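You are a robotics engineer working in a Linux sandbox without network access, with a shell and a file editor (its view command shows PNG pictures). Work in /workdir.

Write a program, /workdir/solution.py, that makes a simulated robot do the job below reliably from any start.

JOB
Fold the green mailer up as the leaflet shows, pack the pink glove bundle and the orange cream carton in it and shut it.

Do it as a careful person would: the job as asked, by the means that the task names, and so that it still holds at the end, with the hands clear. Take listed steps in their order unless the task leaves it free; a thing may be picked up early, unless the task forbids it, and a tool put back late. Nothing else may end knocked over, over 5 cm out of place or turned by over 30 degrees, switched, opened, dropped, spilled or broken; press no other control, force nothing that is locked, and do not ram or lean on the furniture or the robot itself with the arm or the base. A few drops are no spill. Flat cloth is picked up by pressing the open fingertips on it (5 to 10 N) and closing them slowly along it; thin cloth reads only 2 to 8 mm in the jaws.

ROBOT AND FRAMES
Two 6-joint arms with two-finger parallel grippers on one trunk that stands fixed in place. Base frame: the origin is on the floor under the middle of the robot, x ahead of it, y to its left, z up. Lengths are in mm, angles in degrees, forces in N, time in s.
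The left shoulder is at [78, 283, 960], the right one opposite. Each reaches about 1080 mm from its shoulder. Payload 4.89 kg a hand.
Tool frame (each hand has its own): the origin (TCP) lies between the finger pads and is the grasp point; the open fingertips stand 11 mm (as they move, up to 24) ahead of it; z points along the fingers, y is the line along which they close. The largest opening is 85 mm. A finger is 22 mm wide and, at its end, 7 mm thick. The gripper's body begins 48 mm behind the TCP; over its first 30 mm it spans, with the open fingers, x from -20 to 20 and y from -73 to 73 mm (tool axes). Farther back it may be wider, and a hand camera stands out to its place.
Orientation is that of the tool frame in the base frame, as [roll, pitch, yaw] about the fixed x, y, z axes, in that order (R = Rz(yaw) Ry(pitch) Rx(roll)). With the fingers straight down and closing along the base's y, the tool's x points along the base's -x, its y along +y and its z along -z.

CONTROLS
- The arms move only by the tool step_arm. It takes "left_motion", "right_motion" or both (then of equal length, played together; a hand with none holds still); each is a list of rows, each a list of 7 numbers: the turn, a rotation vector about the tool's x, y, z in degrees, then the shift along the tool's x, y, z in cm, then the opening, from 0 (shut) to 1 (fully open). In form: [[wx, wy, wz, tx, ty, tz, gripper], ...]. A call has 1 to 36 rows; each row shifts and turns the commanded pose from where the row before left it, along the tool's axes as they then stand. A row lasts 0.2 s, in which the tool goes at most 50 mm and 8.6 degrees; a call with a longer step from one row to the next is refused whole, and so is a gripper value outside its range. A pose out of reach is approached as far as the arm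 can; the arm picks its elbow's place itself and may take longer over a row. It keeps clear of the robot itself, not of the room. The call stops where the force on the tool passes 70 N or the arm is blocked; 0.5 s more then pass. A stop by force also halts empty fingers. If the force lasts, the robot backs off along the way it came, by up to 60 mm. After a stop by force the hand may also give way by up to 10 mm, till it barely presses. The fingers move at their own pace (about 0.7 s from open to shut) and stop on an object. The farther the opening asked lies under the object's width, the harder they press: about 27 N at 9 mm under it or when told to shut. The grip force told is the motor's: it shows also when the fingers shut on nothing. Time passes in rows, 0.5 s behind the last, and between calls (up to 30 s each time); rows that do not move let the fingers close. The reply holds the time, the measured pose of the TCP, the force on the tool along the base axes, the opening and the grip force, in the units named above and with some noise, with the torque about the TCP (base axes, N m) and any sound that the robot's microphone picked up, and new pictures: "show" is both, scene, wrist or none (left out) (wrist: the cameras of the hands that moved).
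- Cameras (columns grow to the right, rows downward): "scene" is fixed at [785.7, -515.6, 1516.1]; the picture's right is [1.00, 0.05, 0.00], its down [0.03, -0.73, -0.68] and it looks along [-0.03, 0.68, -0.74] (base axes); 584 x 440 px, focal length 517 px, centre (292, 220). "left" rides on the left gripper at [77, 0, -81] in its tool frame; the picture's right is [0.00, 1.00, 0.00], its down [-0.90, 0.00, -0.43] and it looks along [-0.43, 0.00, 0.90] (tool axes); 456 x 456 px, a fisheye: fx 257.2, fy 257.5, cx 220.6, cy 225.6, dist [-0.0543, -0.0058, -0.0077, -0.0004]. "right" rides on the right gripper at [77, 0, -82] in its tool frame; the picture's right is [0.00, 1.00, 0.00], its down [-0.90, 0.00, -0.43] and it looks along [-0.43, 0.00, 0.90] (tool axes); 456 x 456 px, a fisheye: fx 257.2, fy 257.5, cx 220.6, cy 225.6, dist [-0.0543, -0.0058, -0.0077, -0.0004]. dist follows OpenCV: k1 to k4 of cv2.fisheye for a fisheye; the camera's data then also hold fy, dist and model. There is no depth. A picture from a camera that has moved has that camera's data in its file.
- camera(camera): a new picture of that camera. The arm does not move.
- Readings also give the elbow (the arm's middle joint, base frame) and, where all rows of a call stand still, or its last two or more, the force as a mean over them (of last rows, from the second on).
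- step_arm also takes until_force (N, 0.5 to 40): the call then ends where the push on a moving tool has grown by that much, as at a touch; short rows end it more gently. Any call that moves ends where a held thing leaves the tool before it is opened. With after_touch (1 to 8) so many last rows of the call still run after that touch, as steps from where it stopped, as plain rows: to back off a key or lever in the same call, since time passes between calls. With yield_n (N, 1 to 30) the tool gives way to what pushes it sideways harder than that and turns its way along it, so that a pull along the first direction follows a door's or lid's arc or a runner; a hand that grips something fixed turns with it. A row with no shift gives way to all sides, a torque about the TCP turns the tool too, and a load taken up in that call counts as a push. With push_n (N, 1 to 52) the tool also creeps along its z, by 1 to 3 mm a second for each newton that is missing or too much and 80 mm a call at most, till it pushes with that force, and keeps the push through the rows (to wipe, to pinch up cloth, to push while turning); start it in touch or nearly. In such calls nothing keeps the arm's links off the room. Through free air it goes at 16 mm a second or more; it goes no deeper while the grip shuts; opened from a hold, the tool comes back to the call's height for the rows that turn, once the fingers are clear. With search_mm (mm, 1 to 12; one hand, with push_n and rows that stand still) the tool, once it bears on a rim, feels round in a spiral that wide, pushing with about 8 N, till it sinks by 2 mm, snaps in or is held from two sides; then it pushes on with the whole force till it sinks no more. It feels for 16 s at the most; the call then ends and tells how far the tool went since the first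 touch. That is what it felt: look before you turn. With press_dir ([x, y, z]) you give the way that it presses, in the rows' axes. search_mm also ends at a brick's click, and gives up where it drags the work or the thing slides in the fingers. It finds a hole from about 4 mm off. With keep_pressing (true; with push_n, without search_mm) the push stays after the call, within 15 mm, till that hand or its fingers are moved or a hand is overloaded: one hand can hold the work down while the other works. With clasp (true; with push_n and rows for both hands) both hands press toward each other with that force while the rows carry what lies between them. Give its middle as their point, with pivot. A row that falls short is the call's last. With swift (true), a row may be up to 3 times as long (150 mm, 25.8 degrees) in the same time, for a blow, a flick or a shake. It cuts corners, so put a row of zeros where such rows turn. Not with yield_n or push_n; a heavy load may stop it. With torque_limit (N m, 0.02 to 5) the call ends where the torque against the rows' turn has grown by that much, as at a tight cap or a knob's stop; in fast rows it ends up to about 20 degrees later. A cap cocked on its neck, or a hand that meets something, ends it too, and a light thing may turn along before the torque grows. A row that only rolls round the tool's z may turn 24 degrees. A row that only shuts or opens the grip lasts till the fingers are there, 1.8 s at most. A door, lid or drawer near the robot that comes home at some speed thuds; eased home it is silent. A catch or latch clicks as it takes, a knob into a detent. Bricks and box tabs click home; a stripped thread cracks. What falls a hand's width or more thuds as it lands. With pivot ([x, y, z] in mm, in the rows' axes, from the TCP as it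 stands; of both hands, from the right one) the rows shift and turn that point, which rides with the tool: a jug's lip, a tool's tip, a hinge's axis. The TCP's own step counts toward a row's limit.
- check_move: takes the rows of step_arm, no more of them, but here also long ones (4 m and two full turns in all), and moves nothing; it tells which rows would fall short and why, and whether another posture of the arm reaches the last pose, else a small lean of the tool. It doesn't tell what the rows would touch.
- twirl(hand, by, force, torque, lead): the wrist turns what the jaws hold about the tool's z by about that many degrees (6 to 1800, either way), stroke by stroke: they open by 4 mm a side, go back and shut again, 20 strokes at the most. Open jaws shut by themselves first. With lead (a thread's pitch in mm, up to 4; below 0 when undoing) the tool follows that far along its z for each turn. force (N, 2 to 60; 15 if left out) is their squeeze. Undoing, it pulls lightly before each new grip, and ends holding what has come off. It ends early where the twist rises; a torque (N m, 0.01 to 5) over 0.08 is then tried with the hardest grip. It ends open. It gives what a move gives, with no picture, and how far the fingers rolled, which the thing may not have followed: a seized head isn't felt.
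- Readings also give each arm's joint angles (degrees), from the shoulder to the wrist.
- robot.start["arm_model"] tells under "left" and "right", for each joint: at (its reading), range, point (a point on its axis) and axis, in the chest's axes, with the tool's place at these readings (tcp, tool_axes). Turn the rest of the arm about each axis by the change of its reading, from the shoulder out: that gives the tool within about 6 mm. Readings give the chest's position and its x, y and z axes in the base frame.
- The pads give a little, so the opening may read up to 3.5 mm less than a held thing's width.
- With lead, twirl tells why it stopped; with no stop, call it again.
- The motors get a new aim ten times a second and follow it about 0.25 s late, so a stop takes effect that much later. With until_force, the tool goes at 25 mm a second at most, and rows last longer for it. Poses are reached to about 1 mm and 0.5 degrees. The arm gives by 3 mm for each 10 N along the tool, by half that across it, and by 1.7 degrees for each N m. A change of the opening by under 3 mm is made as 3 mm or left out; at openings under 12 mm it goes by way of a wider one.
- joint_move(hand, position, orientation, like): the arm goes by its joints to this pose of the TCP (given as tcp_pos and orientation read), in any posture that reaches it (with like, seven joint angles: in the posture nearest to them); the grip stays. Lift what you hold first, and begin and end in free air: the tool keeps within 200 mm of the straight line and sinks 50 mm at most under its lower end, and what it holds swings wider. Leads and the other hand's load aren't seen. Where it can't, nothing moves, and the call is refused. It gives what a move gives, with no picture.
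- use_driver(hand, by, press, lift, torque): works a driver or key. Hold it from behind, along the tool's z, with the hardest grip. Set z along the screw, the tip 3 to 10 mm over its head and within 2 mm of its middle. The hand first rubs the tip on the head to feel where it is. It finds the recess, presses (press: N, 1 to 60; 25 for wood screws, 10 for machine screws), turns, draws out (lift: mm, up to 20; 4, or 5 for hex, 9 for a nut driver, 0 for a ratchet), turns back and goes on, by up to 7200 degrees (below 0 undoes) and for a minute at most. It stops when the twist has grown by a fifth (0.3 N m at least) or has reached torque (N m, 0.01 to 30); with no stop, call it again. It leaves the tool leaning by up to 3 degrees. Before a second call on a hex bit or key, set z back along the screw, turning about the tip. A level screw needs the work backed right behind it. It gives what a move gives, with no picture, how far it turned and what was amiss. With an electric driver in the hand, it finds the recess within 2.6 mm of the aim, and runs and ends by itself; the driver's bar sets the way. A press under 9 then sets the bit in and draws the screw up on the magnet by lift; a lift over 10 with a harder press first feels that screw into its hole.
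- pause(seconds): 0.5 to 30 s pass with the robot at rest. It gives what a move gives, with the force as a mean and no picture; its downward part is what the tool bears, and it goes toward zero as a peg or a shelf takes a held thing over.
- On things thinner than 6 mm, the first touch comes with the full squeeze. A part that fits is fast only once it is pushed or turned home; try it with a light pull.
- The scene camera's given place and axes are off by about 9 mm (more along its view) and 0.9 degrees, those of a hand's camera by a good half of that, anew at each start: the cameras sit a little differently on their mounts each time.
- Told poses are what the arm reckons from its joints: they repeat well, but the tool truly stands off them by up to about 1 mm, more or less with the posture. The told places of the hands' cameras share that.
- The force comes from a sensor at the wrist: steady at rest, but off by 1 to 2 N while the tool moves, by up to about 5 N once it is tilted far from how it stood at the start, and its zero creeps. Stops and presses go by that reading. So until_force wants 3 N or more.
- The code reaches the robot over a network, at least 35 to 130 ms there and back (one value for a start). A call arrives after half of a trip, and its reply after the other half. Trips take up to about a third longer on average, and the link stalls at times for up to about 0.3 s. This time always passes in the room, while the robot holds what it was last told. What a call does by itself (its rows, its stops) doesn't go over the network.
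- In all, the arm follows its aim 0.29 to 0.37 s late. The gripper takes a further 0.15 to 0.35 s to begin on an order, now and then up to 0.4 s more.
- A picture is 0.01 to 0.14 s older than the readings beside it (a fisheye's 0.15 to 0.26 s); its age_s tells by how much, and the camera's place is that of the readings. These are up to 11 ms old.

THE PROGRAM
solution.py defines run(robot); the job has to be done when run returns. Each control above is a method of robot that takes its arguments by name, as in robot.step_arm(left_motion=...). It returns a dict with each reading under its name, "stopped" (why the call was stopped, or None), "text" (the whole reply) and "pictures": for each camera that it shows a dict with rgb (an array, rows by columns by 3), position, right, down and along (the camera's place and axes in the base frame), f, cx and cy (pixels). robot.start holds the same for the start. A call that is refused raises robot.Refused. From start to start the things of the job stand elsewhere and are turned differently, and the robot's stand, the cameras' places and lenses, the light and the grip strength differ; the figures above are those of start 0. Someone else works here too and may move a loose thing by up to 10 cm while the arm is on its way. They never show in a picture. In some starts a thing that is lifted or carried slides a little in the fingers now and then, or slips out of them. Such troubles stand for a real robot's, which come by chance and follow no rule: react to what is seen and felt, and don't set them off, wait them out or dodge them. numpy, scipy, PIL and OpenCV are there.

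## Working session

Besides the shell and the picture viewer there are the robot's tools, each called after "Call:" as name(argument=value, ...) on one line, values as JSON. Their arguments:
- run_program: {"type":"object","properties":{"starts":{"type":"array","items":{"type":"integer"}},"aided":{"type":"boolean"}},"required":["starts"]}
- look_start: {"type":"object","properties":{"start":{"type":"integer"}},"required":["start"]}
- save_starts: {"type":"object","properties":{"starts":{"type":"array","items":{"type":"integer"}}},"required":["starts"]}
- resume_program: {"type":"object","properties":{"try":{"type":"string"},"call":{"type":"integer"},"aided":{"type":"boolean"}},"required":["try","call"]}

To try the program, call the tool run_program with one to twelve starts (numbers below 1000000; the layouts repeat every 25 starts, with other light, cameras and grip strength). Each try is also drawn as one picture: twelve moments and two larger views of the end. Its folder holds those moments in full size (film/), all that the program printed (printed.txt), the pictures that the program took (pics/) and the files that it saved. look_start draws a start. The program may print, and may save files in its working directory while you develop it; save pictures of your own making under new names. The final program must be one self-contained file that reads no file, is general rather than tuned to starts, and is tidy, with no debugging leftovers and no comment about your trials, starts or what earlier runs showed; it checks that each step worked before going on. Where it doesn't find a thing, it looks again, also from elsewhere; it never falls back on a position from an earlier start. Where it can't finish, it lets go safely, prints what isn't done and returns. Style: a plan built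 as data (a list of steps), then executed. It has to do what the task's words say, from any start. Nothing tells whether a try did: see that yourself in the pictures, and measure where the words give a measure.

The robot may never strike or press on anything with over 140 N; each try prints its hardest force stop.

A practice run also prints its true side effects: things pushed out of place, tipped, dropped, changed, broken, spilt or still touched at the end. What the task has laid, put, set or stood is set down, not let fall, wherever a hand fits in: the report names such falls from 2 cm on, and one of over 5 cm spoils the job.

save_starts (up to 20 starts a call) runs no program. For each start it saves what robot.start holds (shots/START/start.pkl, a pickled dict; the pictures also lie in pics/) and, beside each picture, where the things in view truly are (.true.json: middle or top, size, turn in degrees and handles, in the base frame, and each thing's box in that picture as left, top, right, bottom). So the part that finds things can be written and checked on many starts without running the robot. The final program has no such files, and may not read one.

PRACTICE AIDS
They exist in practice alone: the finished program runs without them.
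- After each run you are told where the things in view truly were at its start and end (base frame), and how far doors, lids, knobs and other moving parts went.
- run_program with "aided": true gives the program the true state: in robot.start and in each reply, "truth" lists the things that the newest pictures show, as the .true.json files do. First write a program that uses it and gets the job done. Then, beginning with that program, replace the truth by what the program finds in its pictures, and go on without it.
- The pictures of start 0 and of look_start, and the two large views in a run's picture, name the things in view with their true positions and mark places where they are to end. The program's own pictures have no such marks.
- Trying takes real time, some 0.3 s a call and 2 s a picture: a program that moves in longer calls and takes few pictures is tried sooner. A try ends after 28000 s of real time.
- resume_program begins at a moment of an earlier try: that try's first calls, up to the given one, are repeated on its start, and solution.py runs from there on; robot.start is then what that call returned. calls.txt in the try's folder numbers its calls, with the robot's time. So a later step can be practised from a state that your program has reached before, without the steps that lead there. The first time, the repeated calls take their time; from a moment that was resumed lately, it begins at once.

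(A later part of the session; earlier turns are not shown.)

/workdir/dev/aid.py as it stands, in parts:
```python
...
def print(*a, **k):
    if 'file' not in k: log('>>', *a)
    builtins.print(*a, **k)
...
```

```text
truly, at the end (base frame, mm): green mailer right wall top middle [653.0, 71.0, 794.0], turned to 93.0 degrees (shut 90.0, open 0.0); green mailer left wall top middle [656.0, 241.0, 794.0], turned to 92.7 degrees (shut 90.0, open 0.0); green mailer right outer wall middle [653.0, 67.0, 763.0], turned to 89.6 degrees (shut 90.0, open 0.0); green mailer left outer wall middle [656.0, 245.0, 763.0], turned to 89.6 degrees (shut 90.0, open 0.0); green mailer right lid wing middle [654.0, 80.0, 769.0], turned to 91.9 degrees (shut 90.0, open 0.0); green mailer left lid wing middle [657.0, 233.0, 769.0], turned to 90.8 degrees (shut 90.0, open 0.0); green mailer right inner wall middle [653.0, 75.0, 763.0], turned to 86.4 degrees (shut 90.0, open 0.0); green mailer left inner wall middle [656.0, 237.0, 763.0], turned to 86.6 degrees (shut 90.0, open 0.0); green mailer lid middle [655.0, 156.0, 792.0], turned to 91.2 degrees (shut 90.0, open 0.0); green mailer front wall middle [598.0, 157.0, 763.0], turned to 89.3 degrees (shut 90.0, open 0.0); green mailer back wall middle [710.0, 155.0, 763.0], turned to 91.1 degrees (shut 90.0, open 0.0); small blue tray middle [949.0, -52.0, 734.0], turned -46.0 degrees; mailer leaflet middle [1082.0, 414.0, 863.0], turned -46.0 degrees
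truly, parts that move: green mailer right inner wall turns from 90 (shut) to 0 (open) degrees: 0 at the start, 0 to 105.5 on the way, 86.4 at the end; green mailer right front ear turns from 90 (shut) to 0 (open) degrees: -0 at the start, -20.3 to 160.6 on the way, 89.5 at the end; green mailer right wall top turns from 90 (shut) to 0 (open) degrees: 0 at the start, 0 to 99.2 on the way, 93 at the end; green mailer left front ear turns from 90 (shut) to 0 (open) degrees: -0 at the start, -20.3 to 156.5 on the way, 89.5 at the end; green mailer right outer wall turns from 90 (shut) to 0 (open) degrees: -0 at the start, -0 to 90.4 on the way, 89.6 at the end; green mailer left wall top turns from 90 (shut) to 0 (open) degrees: 0 at the start, 0 to 96.6 on the way, 92.7 at the end; green mailer left outer wall turns from 90 (shut) to 0 (open) degrees: -0 at the start, -0 to 90.5 on the way, 89.6 at the end; green mailer left inner wall turns from 90 (shut) to 0 (open) degrees: 0 at the start, 0 to 110.5 on the way, 86.6 at the end
The mailer is folded, packed and shut.

start 22046: the program ran to its end; ended at 866 s after 430 calls; force stops 0; side effects: none; picture: runs/045_start22046/film.png
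truly, at the start (base frame, mm): green mailer middle [584.0, -276.0, 731.0], turned -102.0 degrees; pink glove bundle middle [566.0, -656.0, 743.0], turned -84.0 degrees; green mailer inside top [588.0, -276.0, 733.0], turned -102.0 degrees; orange cream carton middle [705.0, -642.0, 743.0], turned -84.0 degrees; green mailer right inner wall middle [545.0, -461.0, 731.0], turned to 0.0 degrees (shut 90.0, open 0.0); green mailer left inner wall middle [624.0, -91.0, 731.0], turned to 0.0 degrees (shut 90.0, open 0.0); small blue tray middle [635.0, -649.0, 734.0], turned -84.0 degrees; green mailer left wall top middle [617.0, -124.0, 731.0], turned to 0.0 degrees (shut 90.0, open 0.0); green mailer left front ear middle [523.0, -150.0, 731.0], turned to -0.0 degrees (shut 90.0, open 0.0); green mailer right wall top middle [552.0, -427.0, 731.0], turned to 0.0 degrees (shut 90.0, open 0.0); green mailer left outer wall middle [609.0, -158.0, 731.0], turned to -0.0 degrees (shut 90.0, open 0.0); green mailer right outer wall middle [559.0, -393.0, 731.0], turned to -0.0 degrees (shut 90.0, open 0.0); green mailer right front ear middle [476.0, -365.0, 731.0], turned to -0.0 degrees (shut 90.0, open 0.0); stock card middle [340.0, -917.0, 851.0], turned -176.0 degrees; green mailer left back ear middle [692.0, -186.0, 731.0], turned to 0.0 degrees (shut 90.0, open 0.0); green mailer right back ear middle [646.0, -401.0, 731.0], turned to 0.0 degrees (shut 90.0, open 0.0)
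truly, at the end (base frame, mm): green mailer right wall top middle [616.0, -92.0, 794.0], turned to 92.3 degrees (shut 90.0, open 0.0); green mailer left wall top middle [613.0, 78.0, 794.0], turned to 92.8 degrees (shut 90.0, open 0.0); green mailer right outer wall middle [616.0, -96.0, 763.0], turned to 89.6 degrees (shut 90.0, open 0.0); green mailer right lid wing middle [617.0, -83.0, 769.0], turned to 93.1 degrees (shut 90.0, open 0.0); green mailer left outer wall middle [613.0, 81.0, 763.0], turned to 89.6 degrees (shut 90.0, open 0.0); green mailer right inner wall middle [616.0, -88.0, 763.0], turned to 87.0 degrees (shut 90.0, open 0.0); green mailer left lid wing middle [614.0, 69.0, 769.0], turned to 91.4 degrees (shut 90.0, open 0.0); green mailer left inner wall middle [613.0, 74.0, 763.0], turned to 86.6 degrees (shut 90.0, open 0.0); green mailer lid middle [615.0, -7.0, 792.0], turned to 91.3 degrees (shut 90.0, open 0.0); green mailer front wall middle [557.0, -8.0, 763.0], turned to 89.3 degrees (shut 90.0, open 0.0); green mailer back wall middle [670.0, -6.0, 763.0], turned to 91.0 degrees (shut 90.0, open 0.0)
truly, parts that move: green mailer right inner wall turns from 90 (shut) to 0 (open) degrees: 0 at the start, 0 to 110.1 on the way, 87 at the end; green mailer left inner wall turns from 90 (shut) to 0 (open) degrees: 0 at the start, 0 to 110.4 on the way, 86.6 at the end; green mailer left wall top turns from 90 (shut) to 0 (open) degrees: 0 at the start, 0 to 96.4 on the way, 92.8 at the end; green mailer left front ear turns from 90 (shut) to 0 (open) degrees: -0 at the start, -17.9 to 155 on the way, 90 at the end; green mailer right wall top turns from 90 (shut) to 0 (open) degrees: 0 at the start, 0 to 99 on the way, 92.3 at the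 end; green mailer left outer wall turns from 90 (shut) to 0 (open) degrees: -0 at the start, -0 to 90.6 on the way, 89.6 at the end; green mailer right outer wall turns from 90 (shut) to 0 (open) degrees: -0 at the start, -0 to 90.5 on the way, 89.6 at the end; green mailer right front ear turns from 90 (shut) to 0 (open) degrees: -0 at the start, -17.9 to 160.1 on the way, 89.5 at the end
The mailer is folded, packed and shut.

start 23072: the program ran to its end; ended at 907 s after 464 calls; force stops 0; side effects: none; picture: runs/045_start23072/film.png
truly, at the start (base frame, mm): green mailer middle [484.0, -318.0, 731.0], turned -84.0 degrees; pink glove bundle middle [469.0, -625.0, 743.0], turned -90.0 degrees; green mailer inside top [488.0, -317.0, 733.0], turned -84.0 degrees; orange cream carton middle [609.0, -625.0, 743.0], turned -90.0 degrees; stock card middle [240.0, -917.0, 851.0], turned -176.0 degrees; green mailer left inner wall middle [463.0, -130.0, 731.0], turned to 0.0 degrees (shut 90.0, open 0.0); green mailer left wall top middle [467.0, -164.0, 731.0], turned to 0.0 degrees (shut 90.0, open 0.0); green mailer left outer wall middle [470.0, -198.0, 731.0], turned to -0.0 degrees (shut 90.0, open 0.0); green mailer left back ear middle [558.0, -199.0, 731.0], turned to 0.0 degrees (shut 90.0, open 0.0); green mailer left front ear middle [385.0, -218.0, 731.0], turned to -0.0 degrees (shut 90.0, open 0.0); green mailer left lid wing middle [646.0, -199.0, 731.0], turned to 0.0 degrees (shut 90.0, open 0.0); rubber stamp middle [280.0, -1117.0, 889.0], turned 180.0 degrees; green mailer back wall middle [572.0, -308.0, 731.0], turned to -0.0 degrees (shut 90.0, open 0.0); green mailer front wall middle [397.0, -328.0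, 731.0], turned to 0.0 degrees (shut 90.0, open 0.0); small blue tray middle [539.0, -625.0, 734.0], turned -90.0 degrees; green mailer lid middle [657.0, -298.0, 731.0], turned to -0.0 degrees (shut 90.0, open 0.0)
truly, at the end (base frame, mm): green mailer right wall top middle [516.0, -105.0, 794.0], turned to 92.0 degrees (shut 90.0, open 0.0); green mailer left wall top middle [518.0, 65.0, 794.0], turned to 92.5 degrees (shut 90.0, open 0.0); green mailer right outer wall middle [516.0, -109.0, 763.0], turned to 89.6 degrees (shut 90.0, open 0.0); green mailer left outer wall middle [519.0, 68.0, 763.0], turned to 89.6 degrees (shut 90.0, open 0.0); green mailer right lid wing middle [518.0, -96.0, 769.0], turned to 94.1 degrees (shut 90.0, open 0.0); green mailer right inner wall middle [516.0, -102.0, 763.0], turned to 87.3 degrees (shut 90.0, open 0.0); green mailer left lid wing middle [520.0, 56.0, 769.0], turned to 90.7 degrees (shut 90.0, open 0.0); green mailer left inner wall middle [518.0, 61.0, 763.0], turned to 86.8 degrees (shut 90.0, open 0.0); green mailer lid middle [518.0, -20.0, 792.0], turned to 91.4 degrees (shut 90.0, open 0.0); green mailer front wall middle [461.0, -20.0, 763.0], turned to 89.5 degrees (shut 90.0, open 0.0); green mailer back wall middle [573.0, -21.0, 763.0], turned to 90.9 degrees (shut 90.0, open 0.0)
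truly, parts that move: green mailer left inner wall turns from 90 (shut) to 0 (open) degrees: 0 at the start, 0 to 109.4 on the way, 86.8 at the end; green mailer left wall top turns from 90 (shut) to 0 (open) degrees: 0 at the start, 0 to 97.3 on the way, 92.5 at the end; green mailer left outer wall turns from 90 (shut) to 0 (open) degrees: -0 at the start, -0 to 90.5 on the way, 89.6 at the end; green mailer left back ear turns from 90 (shut) to 0 (open) degrees: 0 at the start, -2.2 to 160.2 on the way, 89.7 at the end; green mailer left front ear turns from 90 (shut) to 0 (open) degrees: -0 at the start, -26.2 to 152.3 on the way, 89.7 at the end; green mailer left lid wing turns from 90 (shut) to 0 (open) degrees: 0 at the start, 0 to 152.1 on the way, 90.7 at the end; green mailer back wall turns from 90 (shut) to 0 (open) degrees: -0 at the start, -0 to 136.1 on the way, 90.9 at the end; green mailer front wall turns from 90 (shut) to 0 (open) degrees: 0 at the start, 0 to 145.8 on the way, 89.5 at the end
Could not shut the lid: the lid does not stay shut
The mailer is folded, packed and shut.

start 24098: the program ran to its end; ended at 942 s after 483 calls; force stops 0; side effects: none; picture: runs/045_start24098/film.png
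truly, at the start (base frame, mm): green mailer middle [735.0, 59.0, 731.0], turned -47.0 degrees; pink glove bundle middle [915.0, -181.0, 743.0], turned -45.0 degrees; green mailer inside top [738.0, 61.0, 733.0], turned -47.0 degrees; orange cream carton middle [1014.0, -82.0, 743.0], turned -45.0 degrees; green mailer left inner wall middle [606.0, 197.0, 731.0], turned to 0.0 degrees (shut 90.0, open 0.0); green mailer left wall top middle [630.0, 172.0, 731.0], turned to 0.0 degrees (shut 90.0, open 0.0); green mailer left outer wall middle [654.0, 146.0, 731.0], turned to -0.0 degrees (shut 90.0, open 0.0); green mailer left back ear middle [724.0, 198.0, 731.0], turned to 0.0 degrees (shut 90.0, open 0.0); green mailer left front ear middle [597.0, 80.0, 731.0], turned to -0.0 degrees (shut 90.0, open 0.0); green mailer left lid wing middle [795.0, 251.0, 731.0], turned to 0.0 degrees (shut 90.0, open 0.0); green mailer back wall middle [800.0, 119.0, 731.0], turned to -0.0 degrees (shut 90.0, open 0.0); green mailer front wall middle [671.0, -1.0, 731.0], turned to 0.0 degrees (shut 90.0, open 0.0); green mailer lid middle [863.0, 178.0, 731.0], turned to -0.0 degrees (shut 90.0, open 0.0); green mailer right front ear middle [747.0, -81.0, 731.0], turned to -0.0 degrees (shut 90.0, open 0.0); green mailer tuck flap middle [923.0, 234.0, 731.0], turned to -0.0 degrees (shut 90.0, open 0.0); green mailer right back ear middle [874.0, 37.0, 731.0], turned to 0.0 degrees (shut 90.0, open 0.0)
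truly, at the end (base frame, mm): green mailer right wall top middle [644.0, 61.0, 794.0], turned to 92.0 degrees (shut 90.0, open 0.0); green mailer left wall top middle [656.0, 231.0, 794.0], turned to 93.6 degrees (shut 90.0, open 0.0); green mailer right outer wall middle [644.0, 58.0, 763.0], turned to 89.6 degrees (shut 90.0, open 0.0); green mailer left outer wall middle [656.0, 234.0, 763.0], turned to 89.6 degrees (shut 90.0, open 0.0); green mailer right lid wing middle [646.0, 71.0, 769.0], turned to 93.2 degrees (shut 90.0, open 0.0); green mailer left lid wing middle [657.0, 223.0, 769.0], turned to 89.8 degrees (shut 90.0, open 0.0); green mailer right inner wall middle [644.0, 65.0, 763.0], turned to 87.3 degrees (shut 90.0, open 0.0); green mailer left inner wall middle [656.0, 227.0, 763.0], turned to 85.7 degrees (shut 90.0, open 0.0); green mailer lid middle [651.0, 146.0, 792.0], turned to 91.3 degrees (shut 90.0, open 0.0); green mailer front wall middle [593.0, 150.0, 763.0], turned to 89.3 degrees (shut 90.0, open 0.0); green mailer back wall middle [706.0, 142.0, 763.0], turned to 91.0 degrees (shut 90.0, open 0.0); small blue tray middle [965.0, -132.0, 734.0], turned -45.0 degrees
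truly, parts that move: green mailer left inner wall turns from 90 (shut) to 0 (open) degrees: 0 at the start, 0 to 102.9 on the way, 85.7 at the end; green mailer left wall top turns from 90 (shut) to 0 (open) degrees: 0 at the start, 0 to 94.9 on the way, 93.6 at the end; green mailer left outer wall turns from 90 (shut) to 0 (open) degrees: -0 at the start, -0 to 90.5 on the way, 89.6 at the end; green mailer left back ear turns from 90 (shut) to 0 (open) degrees: 0 at the start, -2 to 157 on the way, 89.5 at the end; green mailer left front ear turns from 90 (shut) to 0 (open) degrees: -0 at the start, -21.5 to 156.6 on the way, 89.5 at the end; green mailer left lid wing turns from 90 (shut) to 0 (open) degrees: 0 at the start, -0.1 to 150.8 on the way, 89.8 at the end; green mailer back wall turns from 90 (shut) to 0 (open) degrees: -0 at the start, -0 to 135.9 on the way, 91 at the end; green mailer front wall turns from 90 (shut) to 0 (open) degrees: 0 at the start, 0 to 144.1 on the way, 89.3 at the end
Could not pack the orange cream carton: what the hand held has slipped out
The mailer is folded, packed and shut.
```

```bash
cd /workdir && md5sum solution.py bak/solution_final1.py && wc solution.py && ls && ls -d */ && ls runs 2>/dev/null | tail -30
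```

```text
c06d73a952768e8b3d6732f07ff511f6  solution.py
c06d73a952768e8b3d6732f07ff511f6  bak/solution_final1.py
 1503  8477 70521 solution.py
__pycache__
bak
dev
pics
runs
shots
solution.py
src
start0
tmp
__pycache__/
bak/
dev/
pics/
runs/
shots/
src/
start0/
tmp/
043_start135
043_start141
043_start147
043_start30
043_start41
043_start66
044_start1000
044_start10034
044_start11060
044_start12086
044_start2026
044_start3052
044_start4078
044_start5004
044_start6030
044_start7056
044_start8082
044_start9008
045_start13012
045_start14038
045_start15064
045_start16090
045_start17016
045_start18042
045_start19068
045_start20094
045_start21020
045_start22046
045_start23072
045_start24098
```

```bash
cd /workdir && cat > /tmp/mont.py <<'EOF'
import glob, sys
from PIL import Image, ImageDraw
run = sys.argv[1]
dirs = sorted(glob.glob(f'runs/{run}_start*'), key=lambda d: int(d.split('start')[-1]))
S = 300
cols = 6
rows = (2 * len(dirs) + cols - 1) // cols
M = Image.new('RGB', (cols * S, rows * S))
for i, d in enumerate(dirs):
    p = sorted(glob.glob(d + '/pics/*_right.png'))
    for j, f in enumerate((p[-4], p[-1])):
        im = Image.open(f).convert('RGB').resize((S, S))
        ImageDraw.Draw(im).text((4, 4), d.split('start')[-1] + ' ' + f.split('/')[-1], fill=(255, 255, 0))
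        k = 2 * i + j
        M.paste(im, ((k % cols) * S, (k // cols) * S))
M.save(f'tmp/m{run}.png')
print(M.size)
EOF
python3 /tmp/mont.py 045; ls runs/045_start23072; cat runs/045_start23072/printed.txt; echo ----; cat runs/045_start24098/printed.txt
```

```text
(1800, 1200)
calls.txt
film
film.png
pics
printed.txt
solution.py
Could not shut the lid: the lid does not stay shut
The mailer is folded, packed and shut.
----
Could not pack the orange cream carton: what the hand held has slipped out
The mailer is folded, packed and shut.
```

View /workdir/tmp/m045.png

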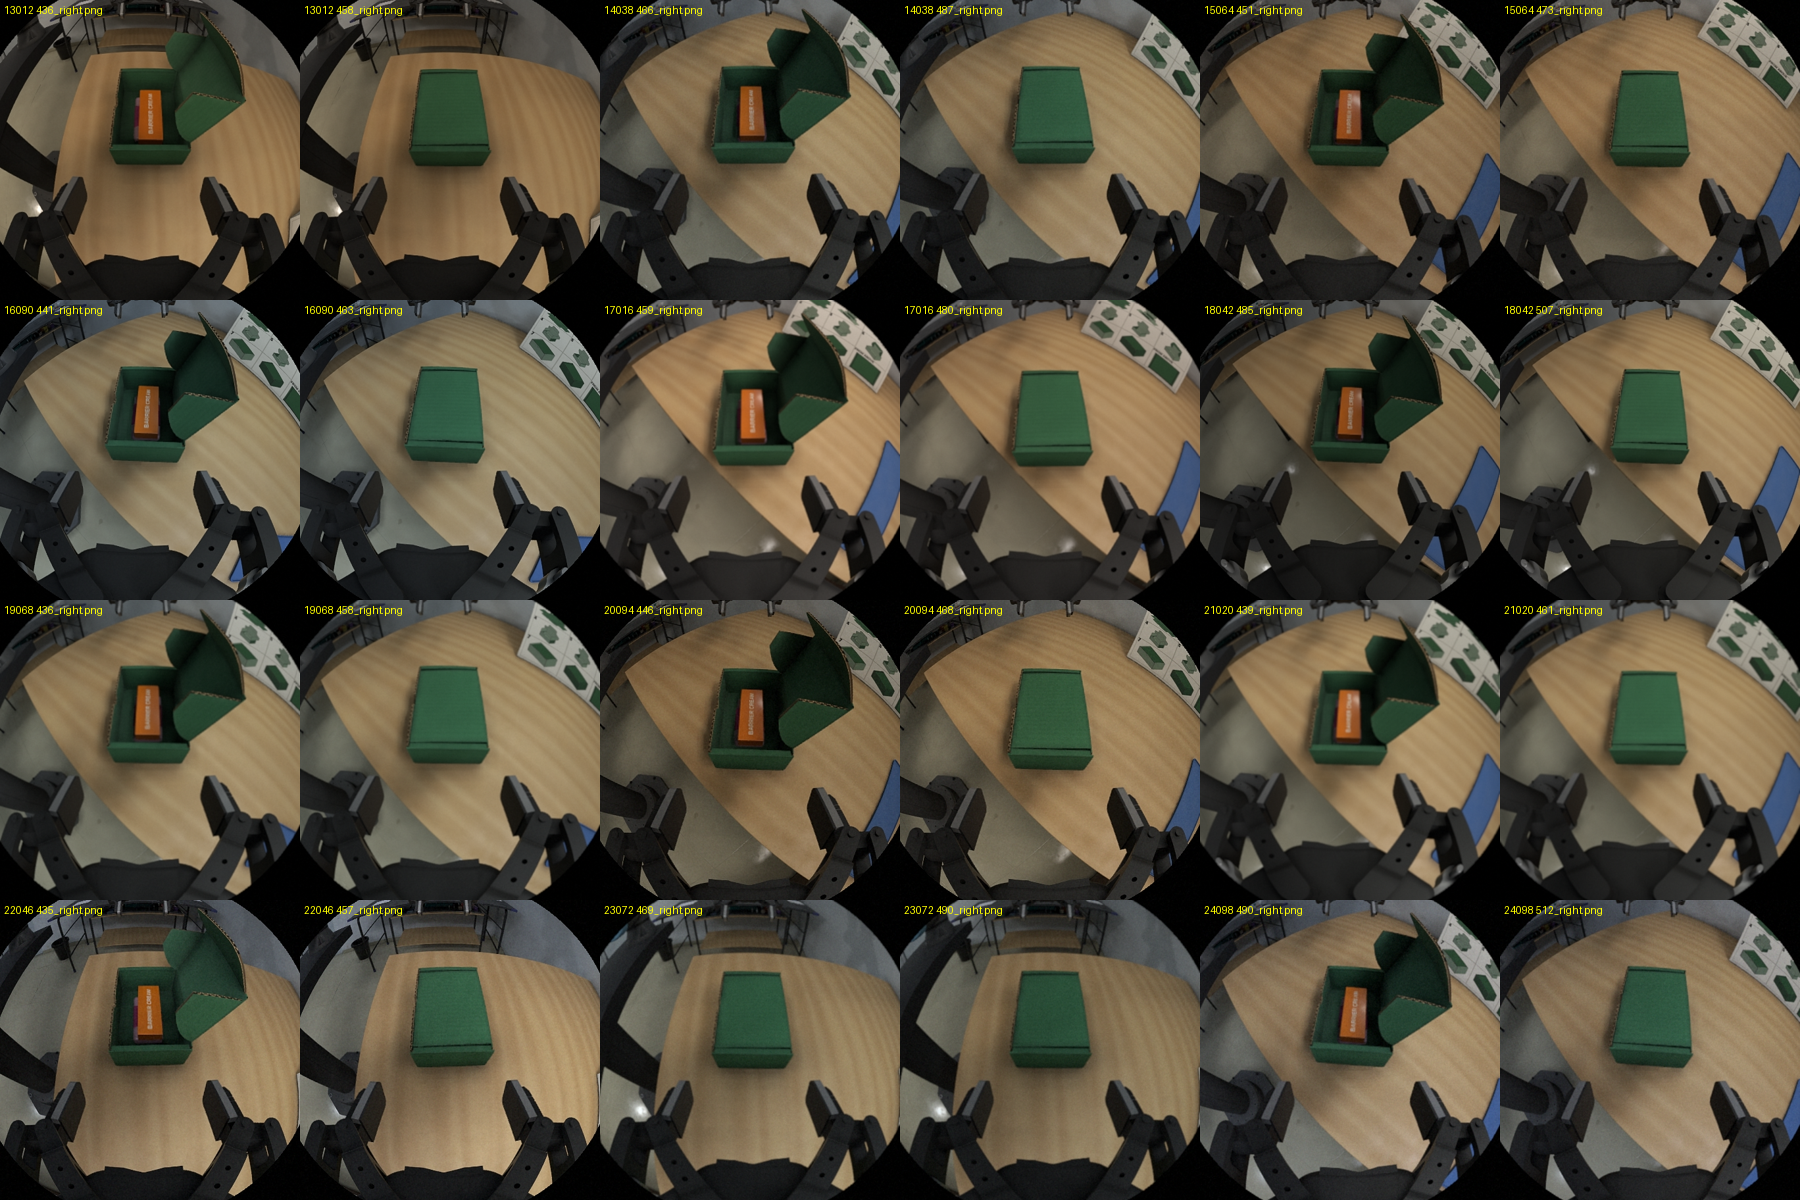

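```bash
cd /workdir && ls runs/045_start23072/pics | tail -22; echo; ls runs/045_start24098/pics | tail -50 | tr '\n' ' '; echo; grep -n -i "left the\|slip\|thud\|leav" runs/045_start24098/calls.txt | cut -c1-300 | head; sed -n '430,470p' runs/045_start24098/calls.txt | cut -c1-220
```

```text
468_left.json
468_left.png
469_right.json
469_right.png
471_scene.json
471_scene.png
472_left.json
472_left.png
473_right.json
473_right.png
482_scene.json
482_scene.png
483_left.json
483_left.png
484_right.json
484_right.png
488_scene.json
488_scene.png
489_left.json
489_left.png
490_right.json
490_right.png

447_right.json 447_right.png 469_scene.json 469_scene.png 470_left.json 470_left.png 471_right.json 471_right.png 473_scene.json 473_scene.png 474_left.json 474_left.png 475_right.json 475_right.png 482_scene.json 482_scene.png 483_left.json 483_left.png 484_right.json 484_right.png 485_scene.json 485_scene.png 486_left.json 486_left.png 487_right.json 487_right.png 488_scene.json 488_scene.png 489_left.json 489_left.png 490_right.json 490_right.png 492_scene.json 492_scene.png 493_left.json 493_left.png 494_right.json 494_right.png 504_scene.json 504_scene.png 505_left.json 505_left.png 506_right.json 506_right.png 510_scene.json 510_scene.png 511_left.json 511_left.png 512_right.json 512_right.png 
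430 850.8 s step_arm
431 852.2 s step_arm
432 853.5 s step_arm
433 854.9 s step_arm
434 856.6 s step_arm
435 858.6 s step_arm
436 860.4 s step_arm
437 862.1 s step_arm
438 863.5 s step_arm
439 866.0 s step_arm
440 866.1 s camera
441 866.1 s camera
442 866.2 s camera
443 871.0 s step_arm
444 871.0 s camera
445 871.1 s camera
446 871.1 s camera
447 873.6 s step_arm
448 876.5 s step_arm
449 878.2 s step_arm
450 879.6 s step_arm
451 881.9 s step_arm
452 889.2 s step_arm
453 889.3 s camera
454 889.4 s camera
455 889.4 s camera
456 889.7 s camera
457 889.8 s camera
458 889.8 s camera
459 889.9 s camera
460 890.0 s camera
461 890.1 s camera
462 893.1 s step_arm
463 893.1 s camera
464 893.2 s camera
465 893.2 s camera
466 895.2 s step_arm
467 897.1 s step_arm
468 905.1 s step_arm
469 906.2 s step_arm
470 915.1 s step_arm
```

```bash
cd /workdir && cat > /tmp/mont2.py <<'EOF'
import glob
from PIL import Image, ImageDraw
S = 380
a = sorted(glob.glob('runs/045_start23072/pics/*_right.png'))[-12:]
M = Image.new('RGB', (4 * S, 3 * S))
for k, f in enumerate(a):
    im = Image.open(f).convert('RGB').resize((S, S))
    ImageDraw.Draw(im).text((4, 4), f.split('/')[-1], fill=(255, 255, 0))
    M.paste(im, ((k % 4) * S, (k // 4) * S))
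M.save('tmp/m23072.png')
EOF
python3 /tmp/mont2.py
```

```text
(no output)
```

View /workdir/tmp/m23072.png

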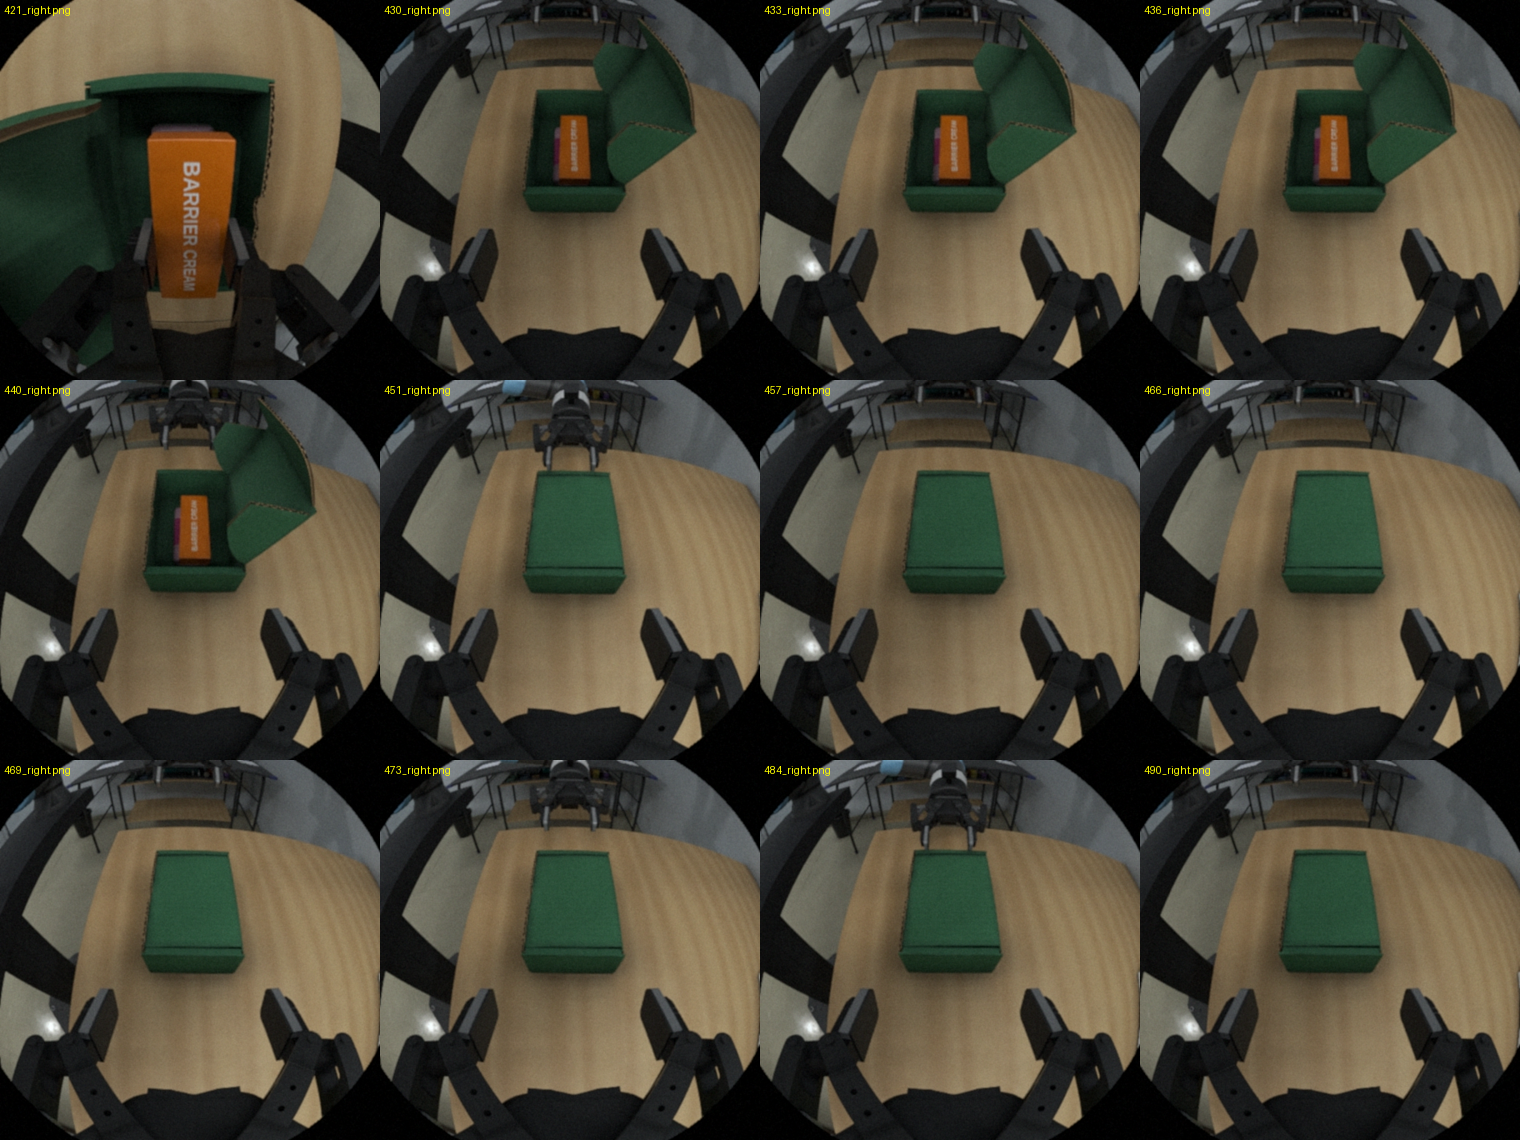

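Call:
run_program(starts=[25024])

```text
start 25024: the program ran to its end; ended at 863 s after 433 calls; force stops 0; side effects: none; picture: runs/046_start25024/film.png
truly, at the start (base frame, mm): green mailer middle [486.0, -285.0, 731.0], turned -82.0 degrees; pink glove bundle middle [519.0, -636.0, 743.0], turned -91.0 degrees; green mailer inside top [490.0, -284.0, 733.0], turned -82.0 degrees; orange cream carton middle [659.0, -638.0, 743.0], turned -91.0 degrees; small blue tray middle [589.0, -637.0, 734.0], turned -91.0 degrees; green mailer left inner wall middle [459.0, -97.0, 731.0], turned to 0.0 degrees (shut 90.0, open 0.0); green mailer right inner wall middle [512.0, -472.0, 731.0], turned to 0.0 degrees (shut 90.0, open 0.0); green mailer left back ear middle [556.0, -164.0, 731.0], turned to 0.0 degrees (shut 90.0, open 0.0); green mailer left wall top middle [464.0, -131.0, 731.0], turned to 0.0 degrees (shut 90.0, open 0.0); green mailer right wall top middle [507.0, -438.0, 731.0], turned to 0.0 degrees (shut 90.0, open 0.0); green mailer left lid wing middle [645.0, -161.0, 731.0], turned to 0.0 degrees (shut 90.0, open 0.0); green mailer left outer wall middle [469.0, -166.0, 731.0], turned to -0.0 degrees (shut 90.0, open 0.0); green mailer right outer wall middle [503.0, -403.0, 731.0], turned to -0.0 degrees (shut 90.0, open 0.0); green mailer right back ear middle [587.0, -381.0, 731.0], turned to 0.0 degrees (shut 90.0, open 0.0); green mailer right front ear middle [415.0, -406.0, 731.0], turned to -0.0 degrees (shut 90.0, open 0.0); green mailer left front ear middle [384.0, -188.0, 731.0], turned to -0.0 degrees (shut 90.0, open 0.0)
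truly, at the end (base frame, mm): green mailer left wall top middle [551.0, 89.0, 794.0], turned to 93.6 degrees (shut 90.0, open 0.0); green mailer right wall top middle [555.0, -82.0, 794.0], turned to 93.8 degrees (shut 90.0, open 0.0); green mailer left outer wall middle [551.0, 92.0, 763.0], turned to 89.6 degrees (shut 90.0, open 0.0); green mailer right outer wall middle [555.0, -85.0, 763.0], turned to 89.6 degrees (shut 90.0, open 0.0); green mailer left lid wing middle [552.0, 80.0, 769.0], turned to 90.8 degrees (shut 90.0, open 0.0); green mailer right lid wing middle [556.0, -73.0, 769.0], turned to 91.2 degrees (shut 90.0, open 0.0); green mailer left inner wall middle [551.0, 85.0, 763.0], turned to 85.8 degrees (shut 90.0, open 0.0); green mailer right inner wall middle [555.0, -78.0, 763.0], turned to 85.5 degrees (shut 90.0, open 0.0); green mailer lid middle [554.0, 3.0, 792.0], turned to 91.2 degrees (shut 90.0, open 0.0); green mailer front wall middle [496.0, 2.0, 763.0], turned to 89.3 degrees (shut 90.0, open 0.0); green mailer back wall middle [609.0, 5.0, 763.0], turned to 91.1 degrees (shut 90.0, open 0.0)
truly, parts that move: green mailer left inner wall turns from 90 (shut) to 0 (open) degrees: 0 at the start, 0 to 109.3 on the way, 85.8 at the end; green mailer right inner wall turns from 90 (shut) to 0 (open) degrees: 0 at the start, 0 to 101.3 on the way, 85.5 at the end; green mailer left back ear turns from 90 (shut) to 0 (open) degrees: 0 at the start, -1 to 154.9 on the way, 89.5 at the end; green mailer left wall top turns from 90 (shut) to 0 (open) degrees: 0 at the start, 0 to 97.9 on the way, 93.6 at the end; green mailer right wall top turns from 90 (shut) to 0 (open) degrees: 0 at the start, 0 to 99.1 on the way, 93.8 at the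 end; green mailer left lid wing turns from 90 (shut) to 0 (open) degrees: 0 at the start, 0 to 152.3 on the way, 90.8 at the end; green mailer left outer wall turns from 90 (shut) to 0 (open) degrees: -0 at the start, -0 to 90.5 on the way, 89.6 at the end; green mailer right outer wall turns from 90 (shut) to 0 (open) degrees: -0 at the start, -0 to 90.5 on the way, 89.6 at the end
The mailer is folded, packed and shut.
```

```bash
cd /workdir && cat > /tmp/mont3.py <<'EOF'
import glob
from PIL import Image, ImageDraw
S = 380
a = sorted(glob.glob('runs/045_start24098/pics/*_right.png'))[-18:-6]
M = Image.new('RGB', (4 * S, 3 * S))
for k, f in enumerate(a):
    im = Image.open(f).convert('RGB').resize((S, S))
    ImageDraw.Draw(im).text((4, 4), f.split('/')[-1], fill=(255, 255, 0))
    M.paste(im, ((k % 4) * S, (k // 4) * S))
M.save('tmp/m24098.png')
EOF
python3 /tmp/mont3.py; md5sum solution.py
```

```text
c06d73a952768e8b3d6732f07ff511f6  solution.py
```

View /workdir/tmp/m24098.png

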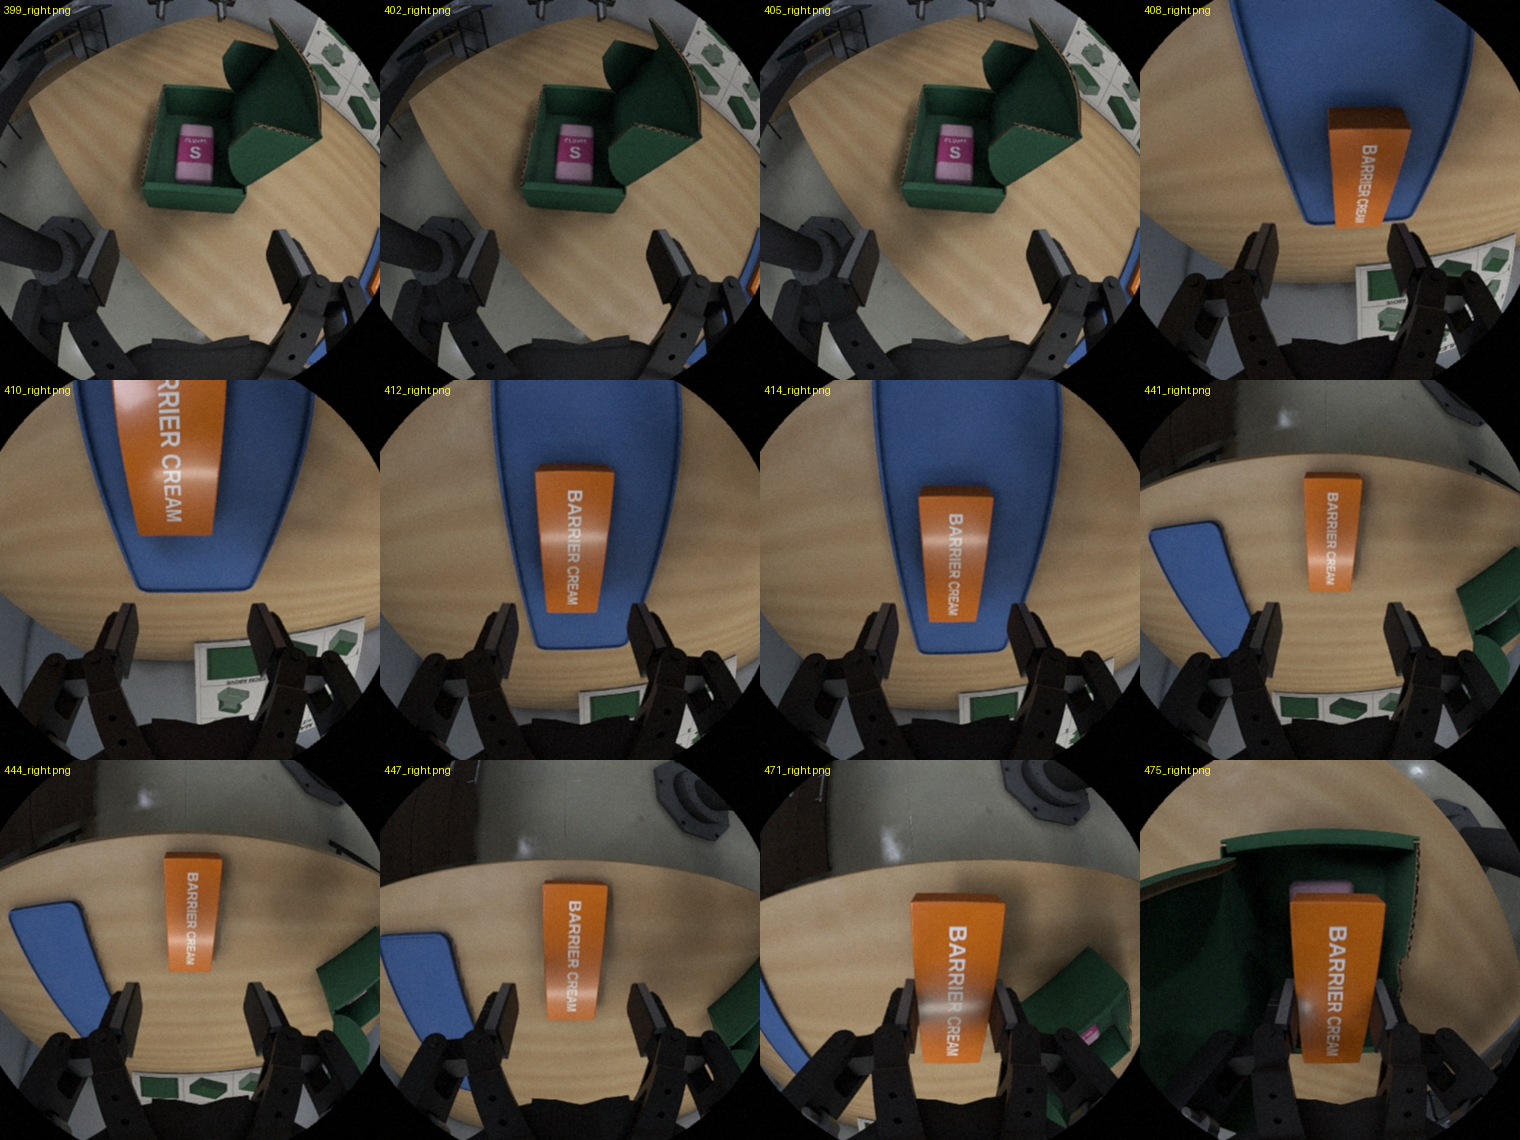

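```bash
cd /workdir && python3 /tmp/mont.py 046 && python3 -c "
from PIL import Image
im=Image.open('tmp/m046.png').crop((0,0,600,300)).resize((1200,600)); im.save('tmp/m046c.png')" && python3 -m py_compile solution.py && grep -n "open(\|truth\|pickle" solution.py | head; cmp solution.py runs/046_start25024/solution.py && echo same
```

```text
(1800, 300)
same
```

View /workdir/tmp/m046c.png

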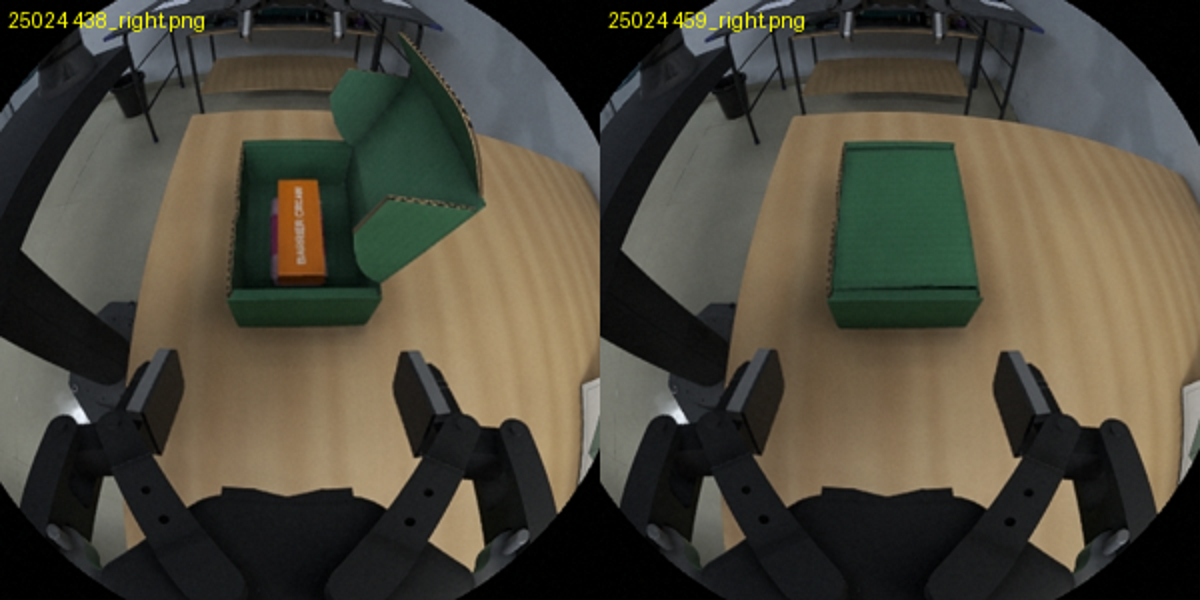

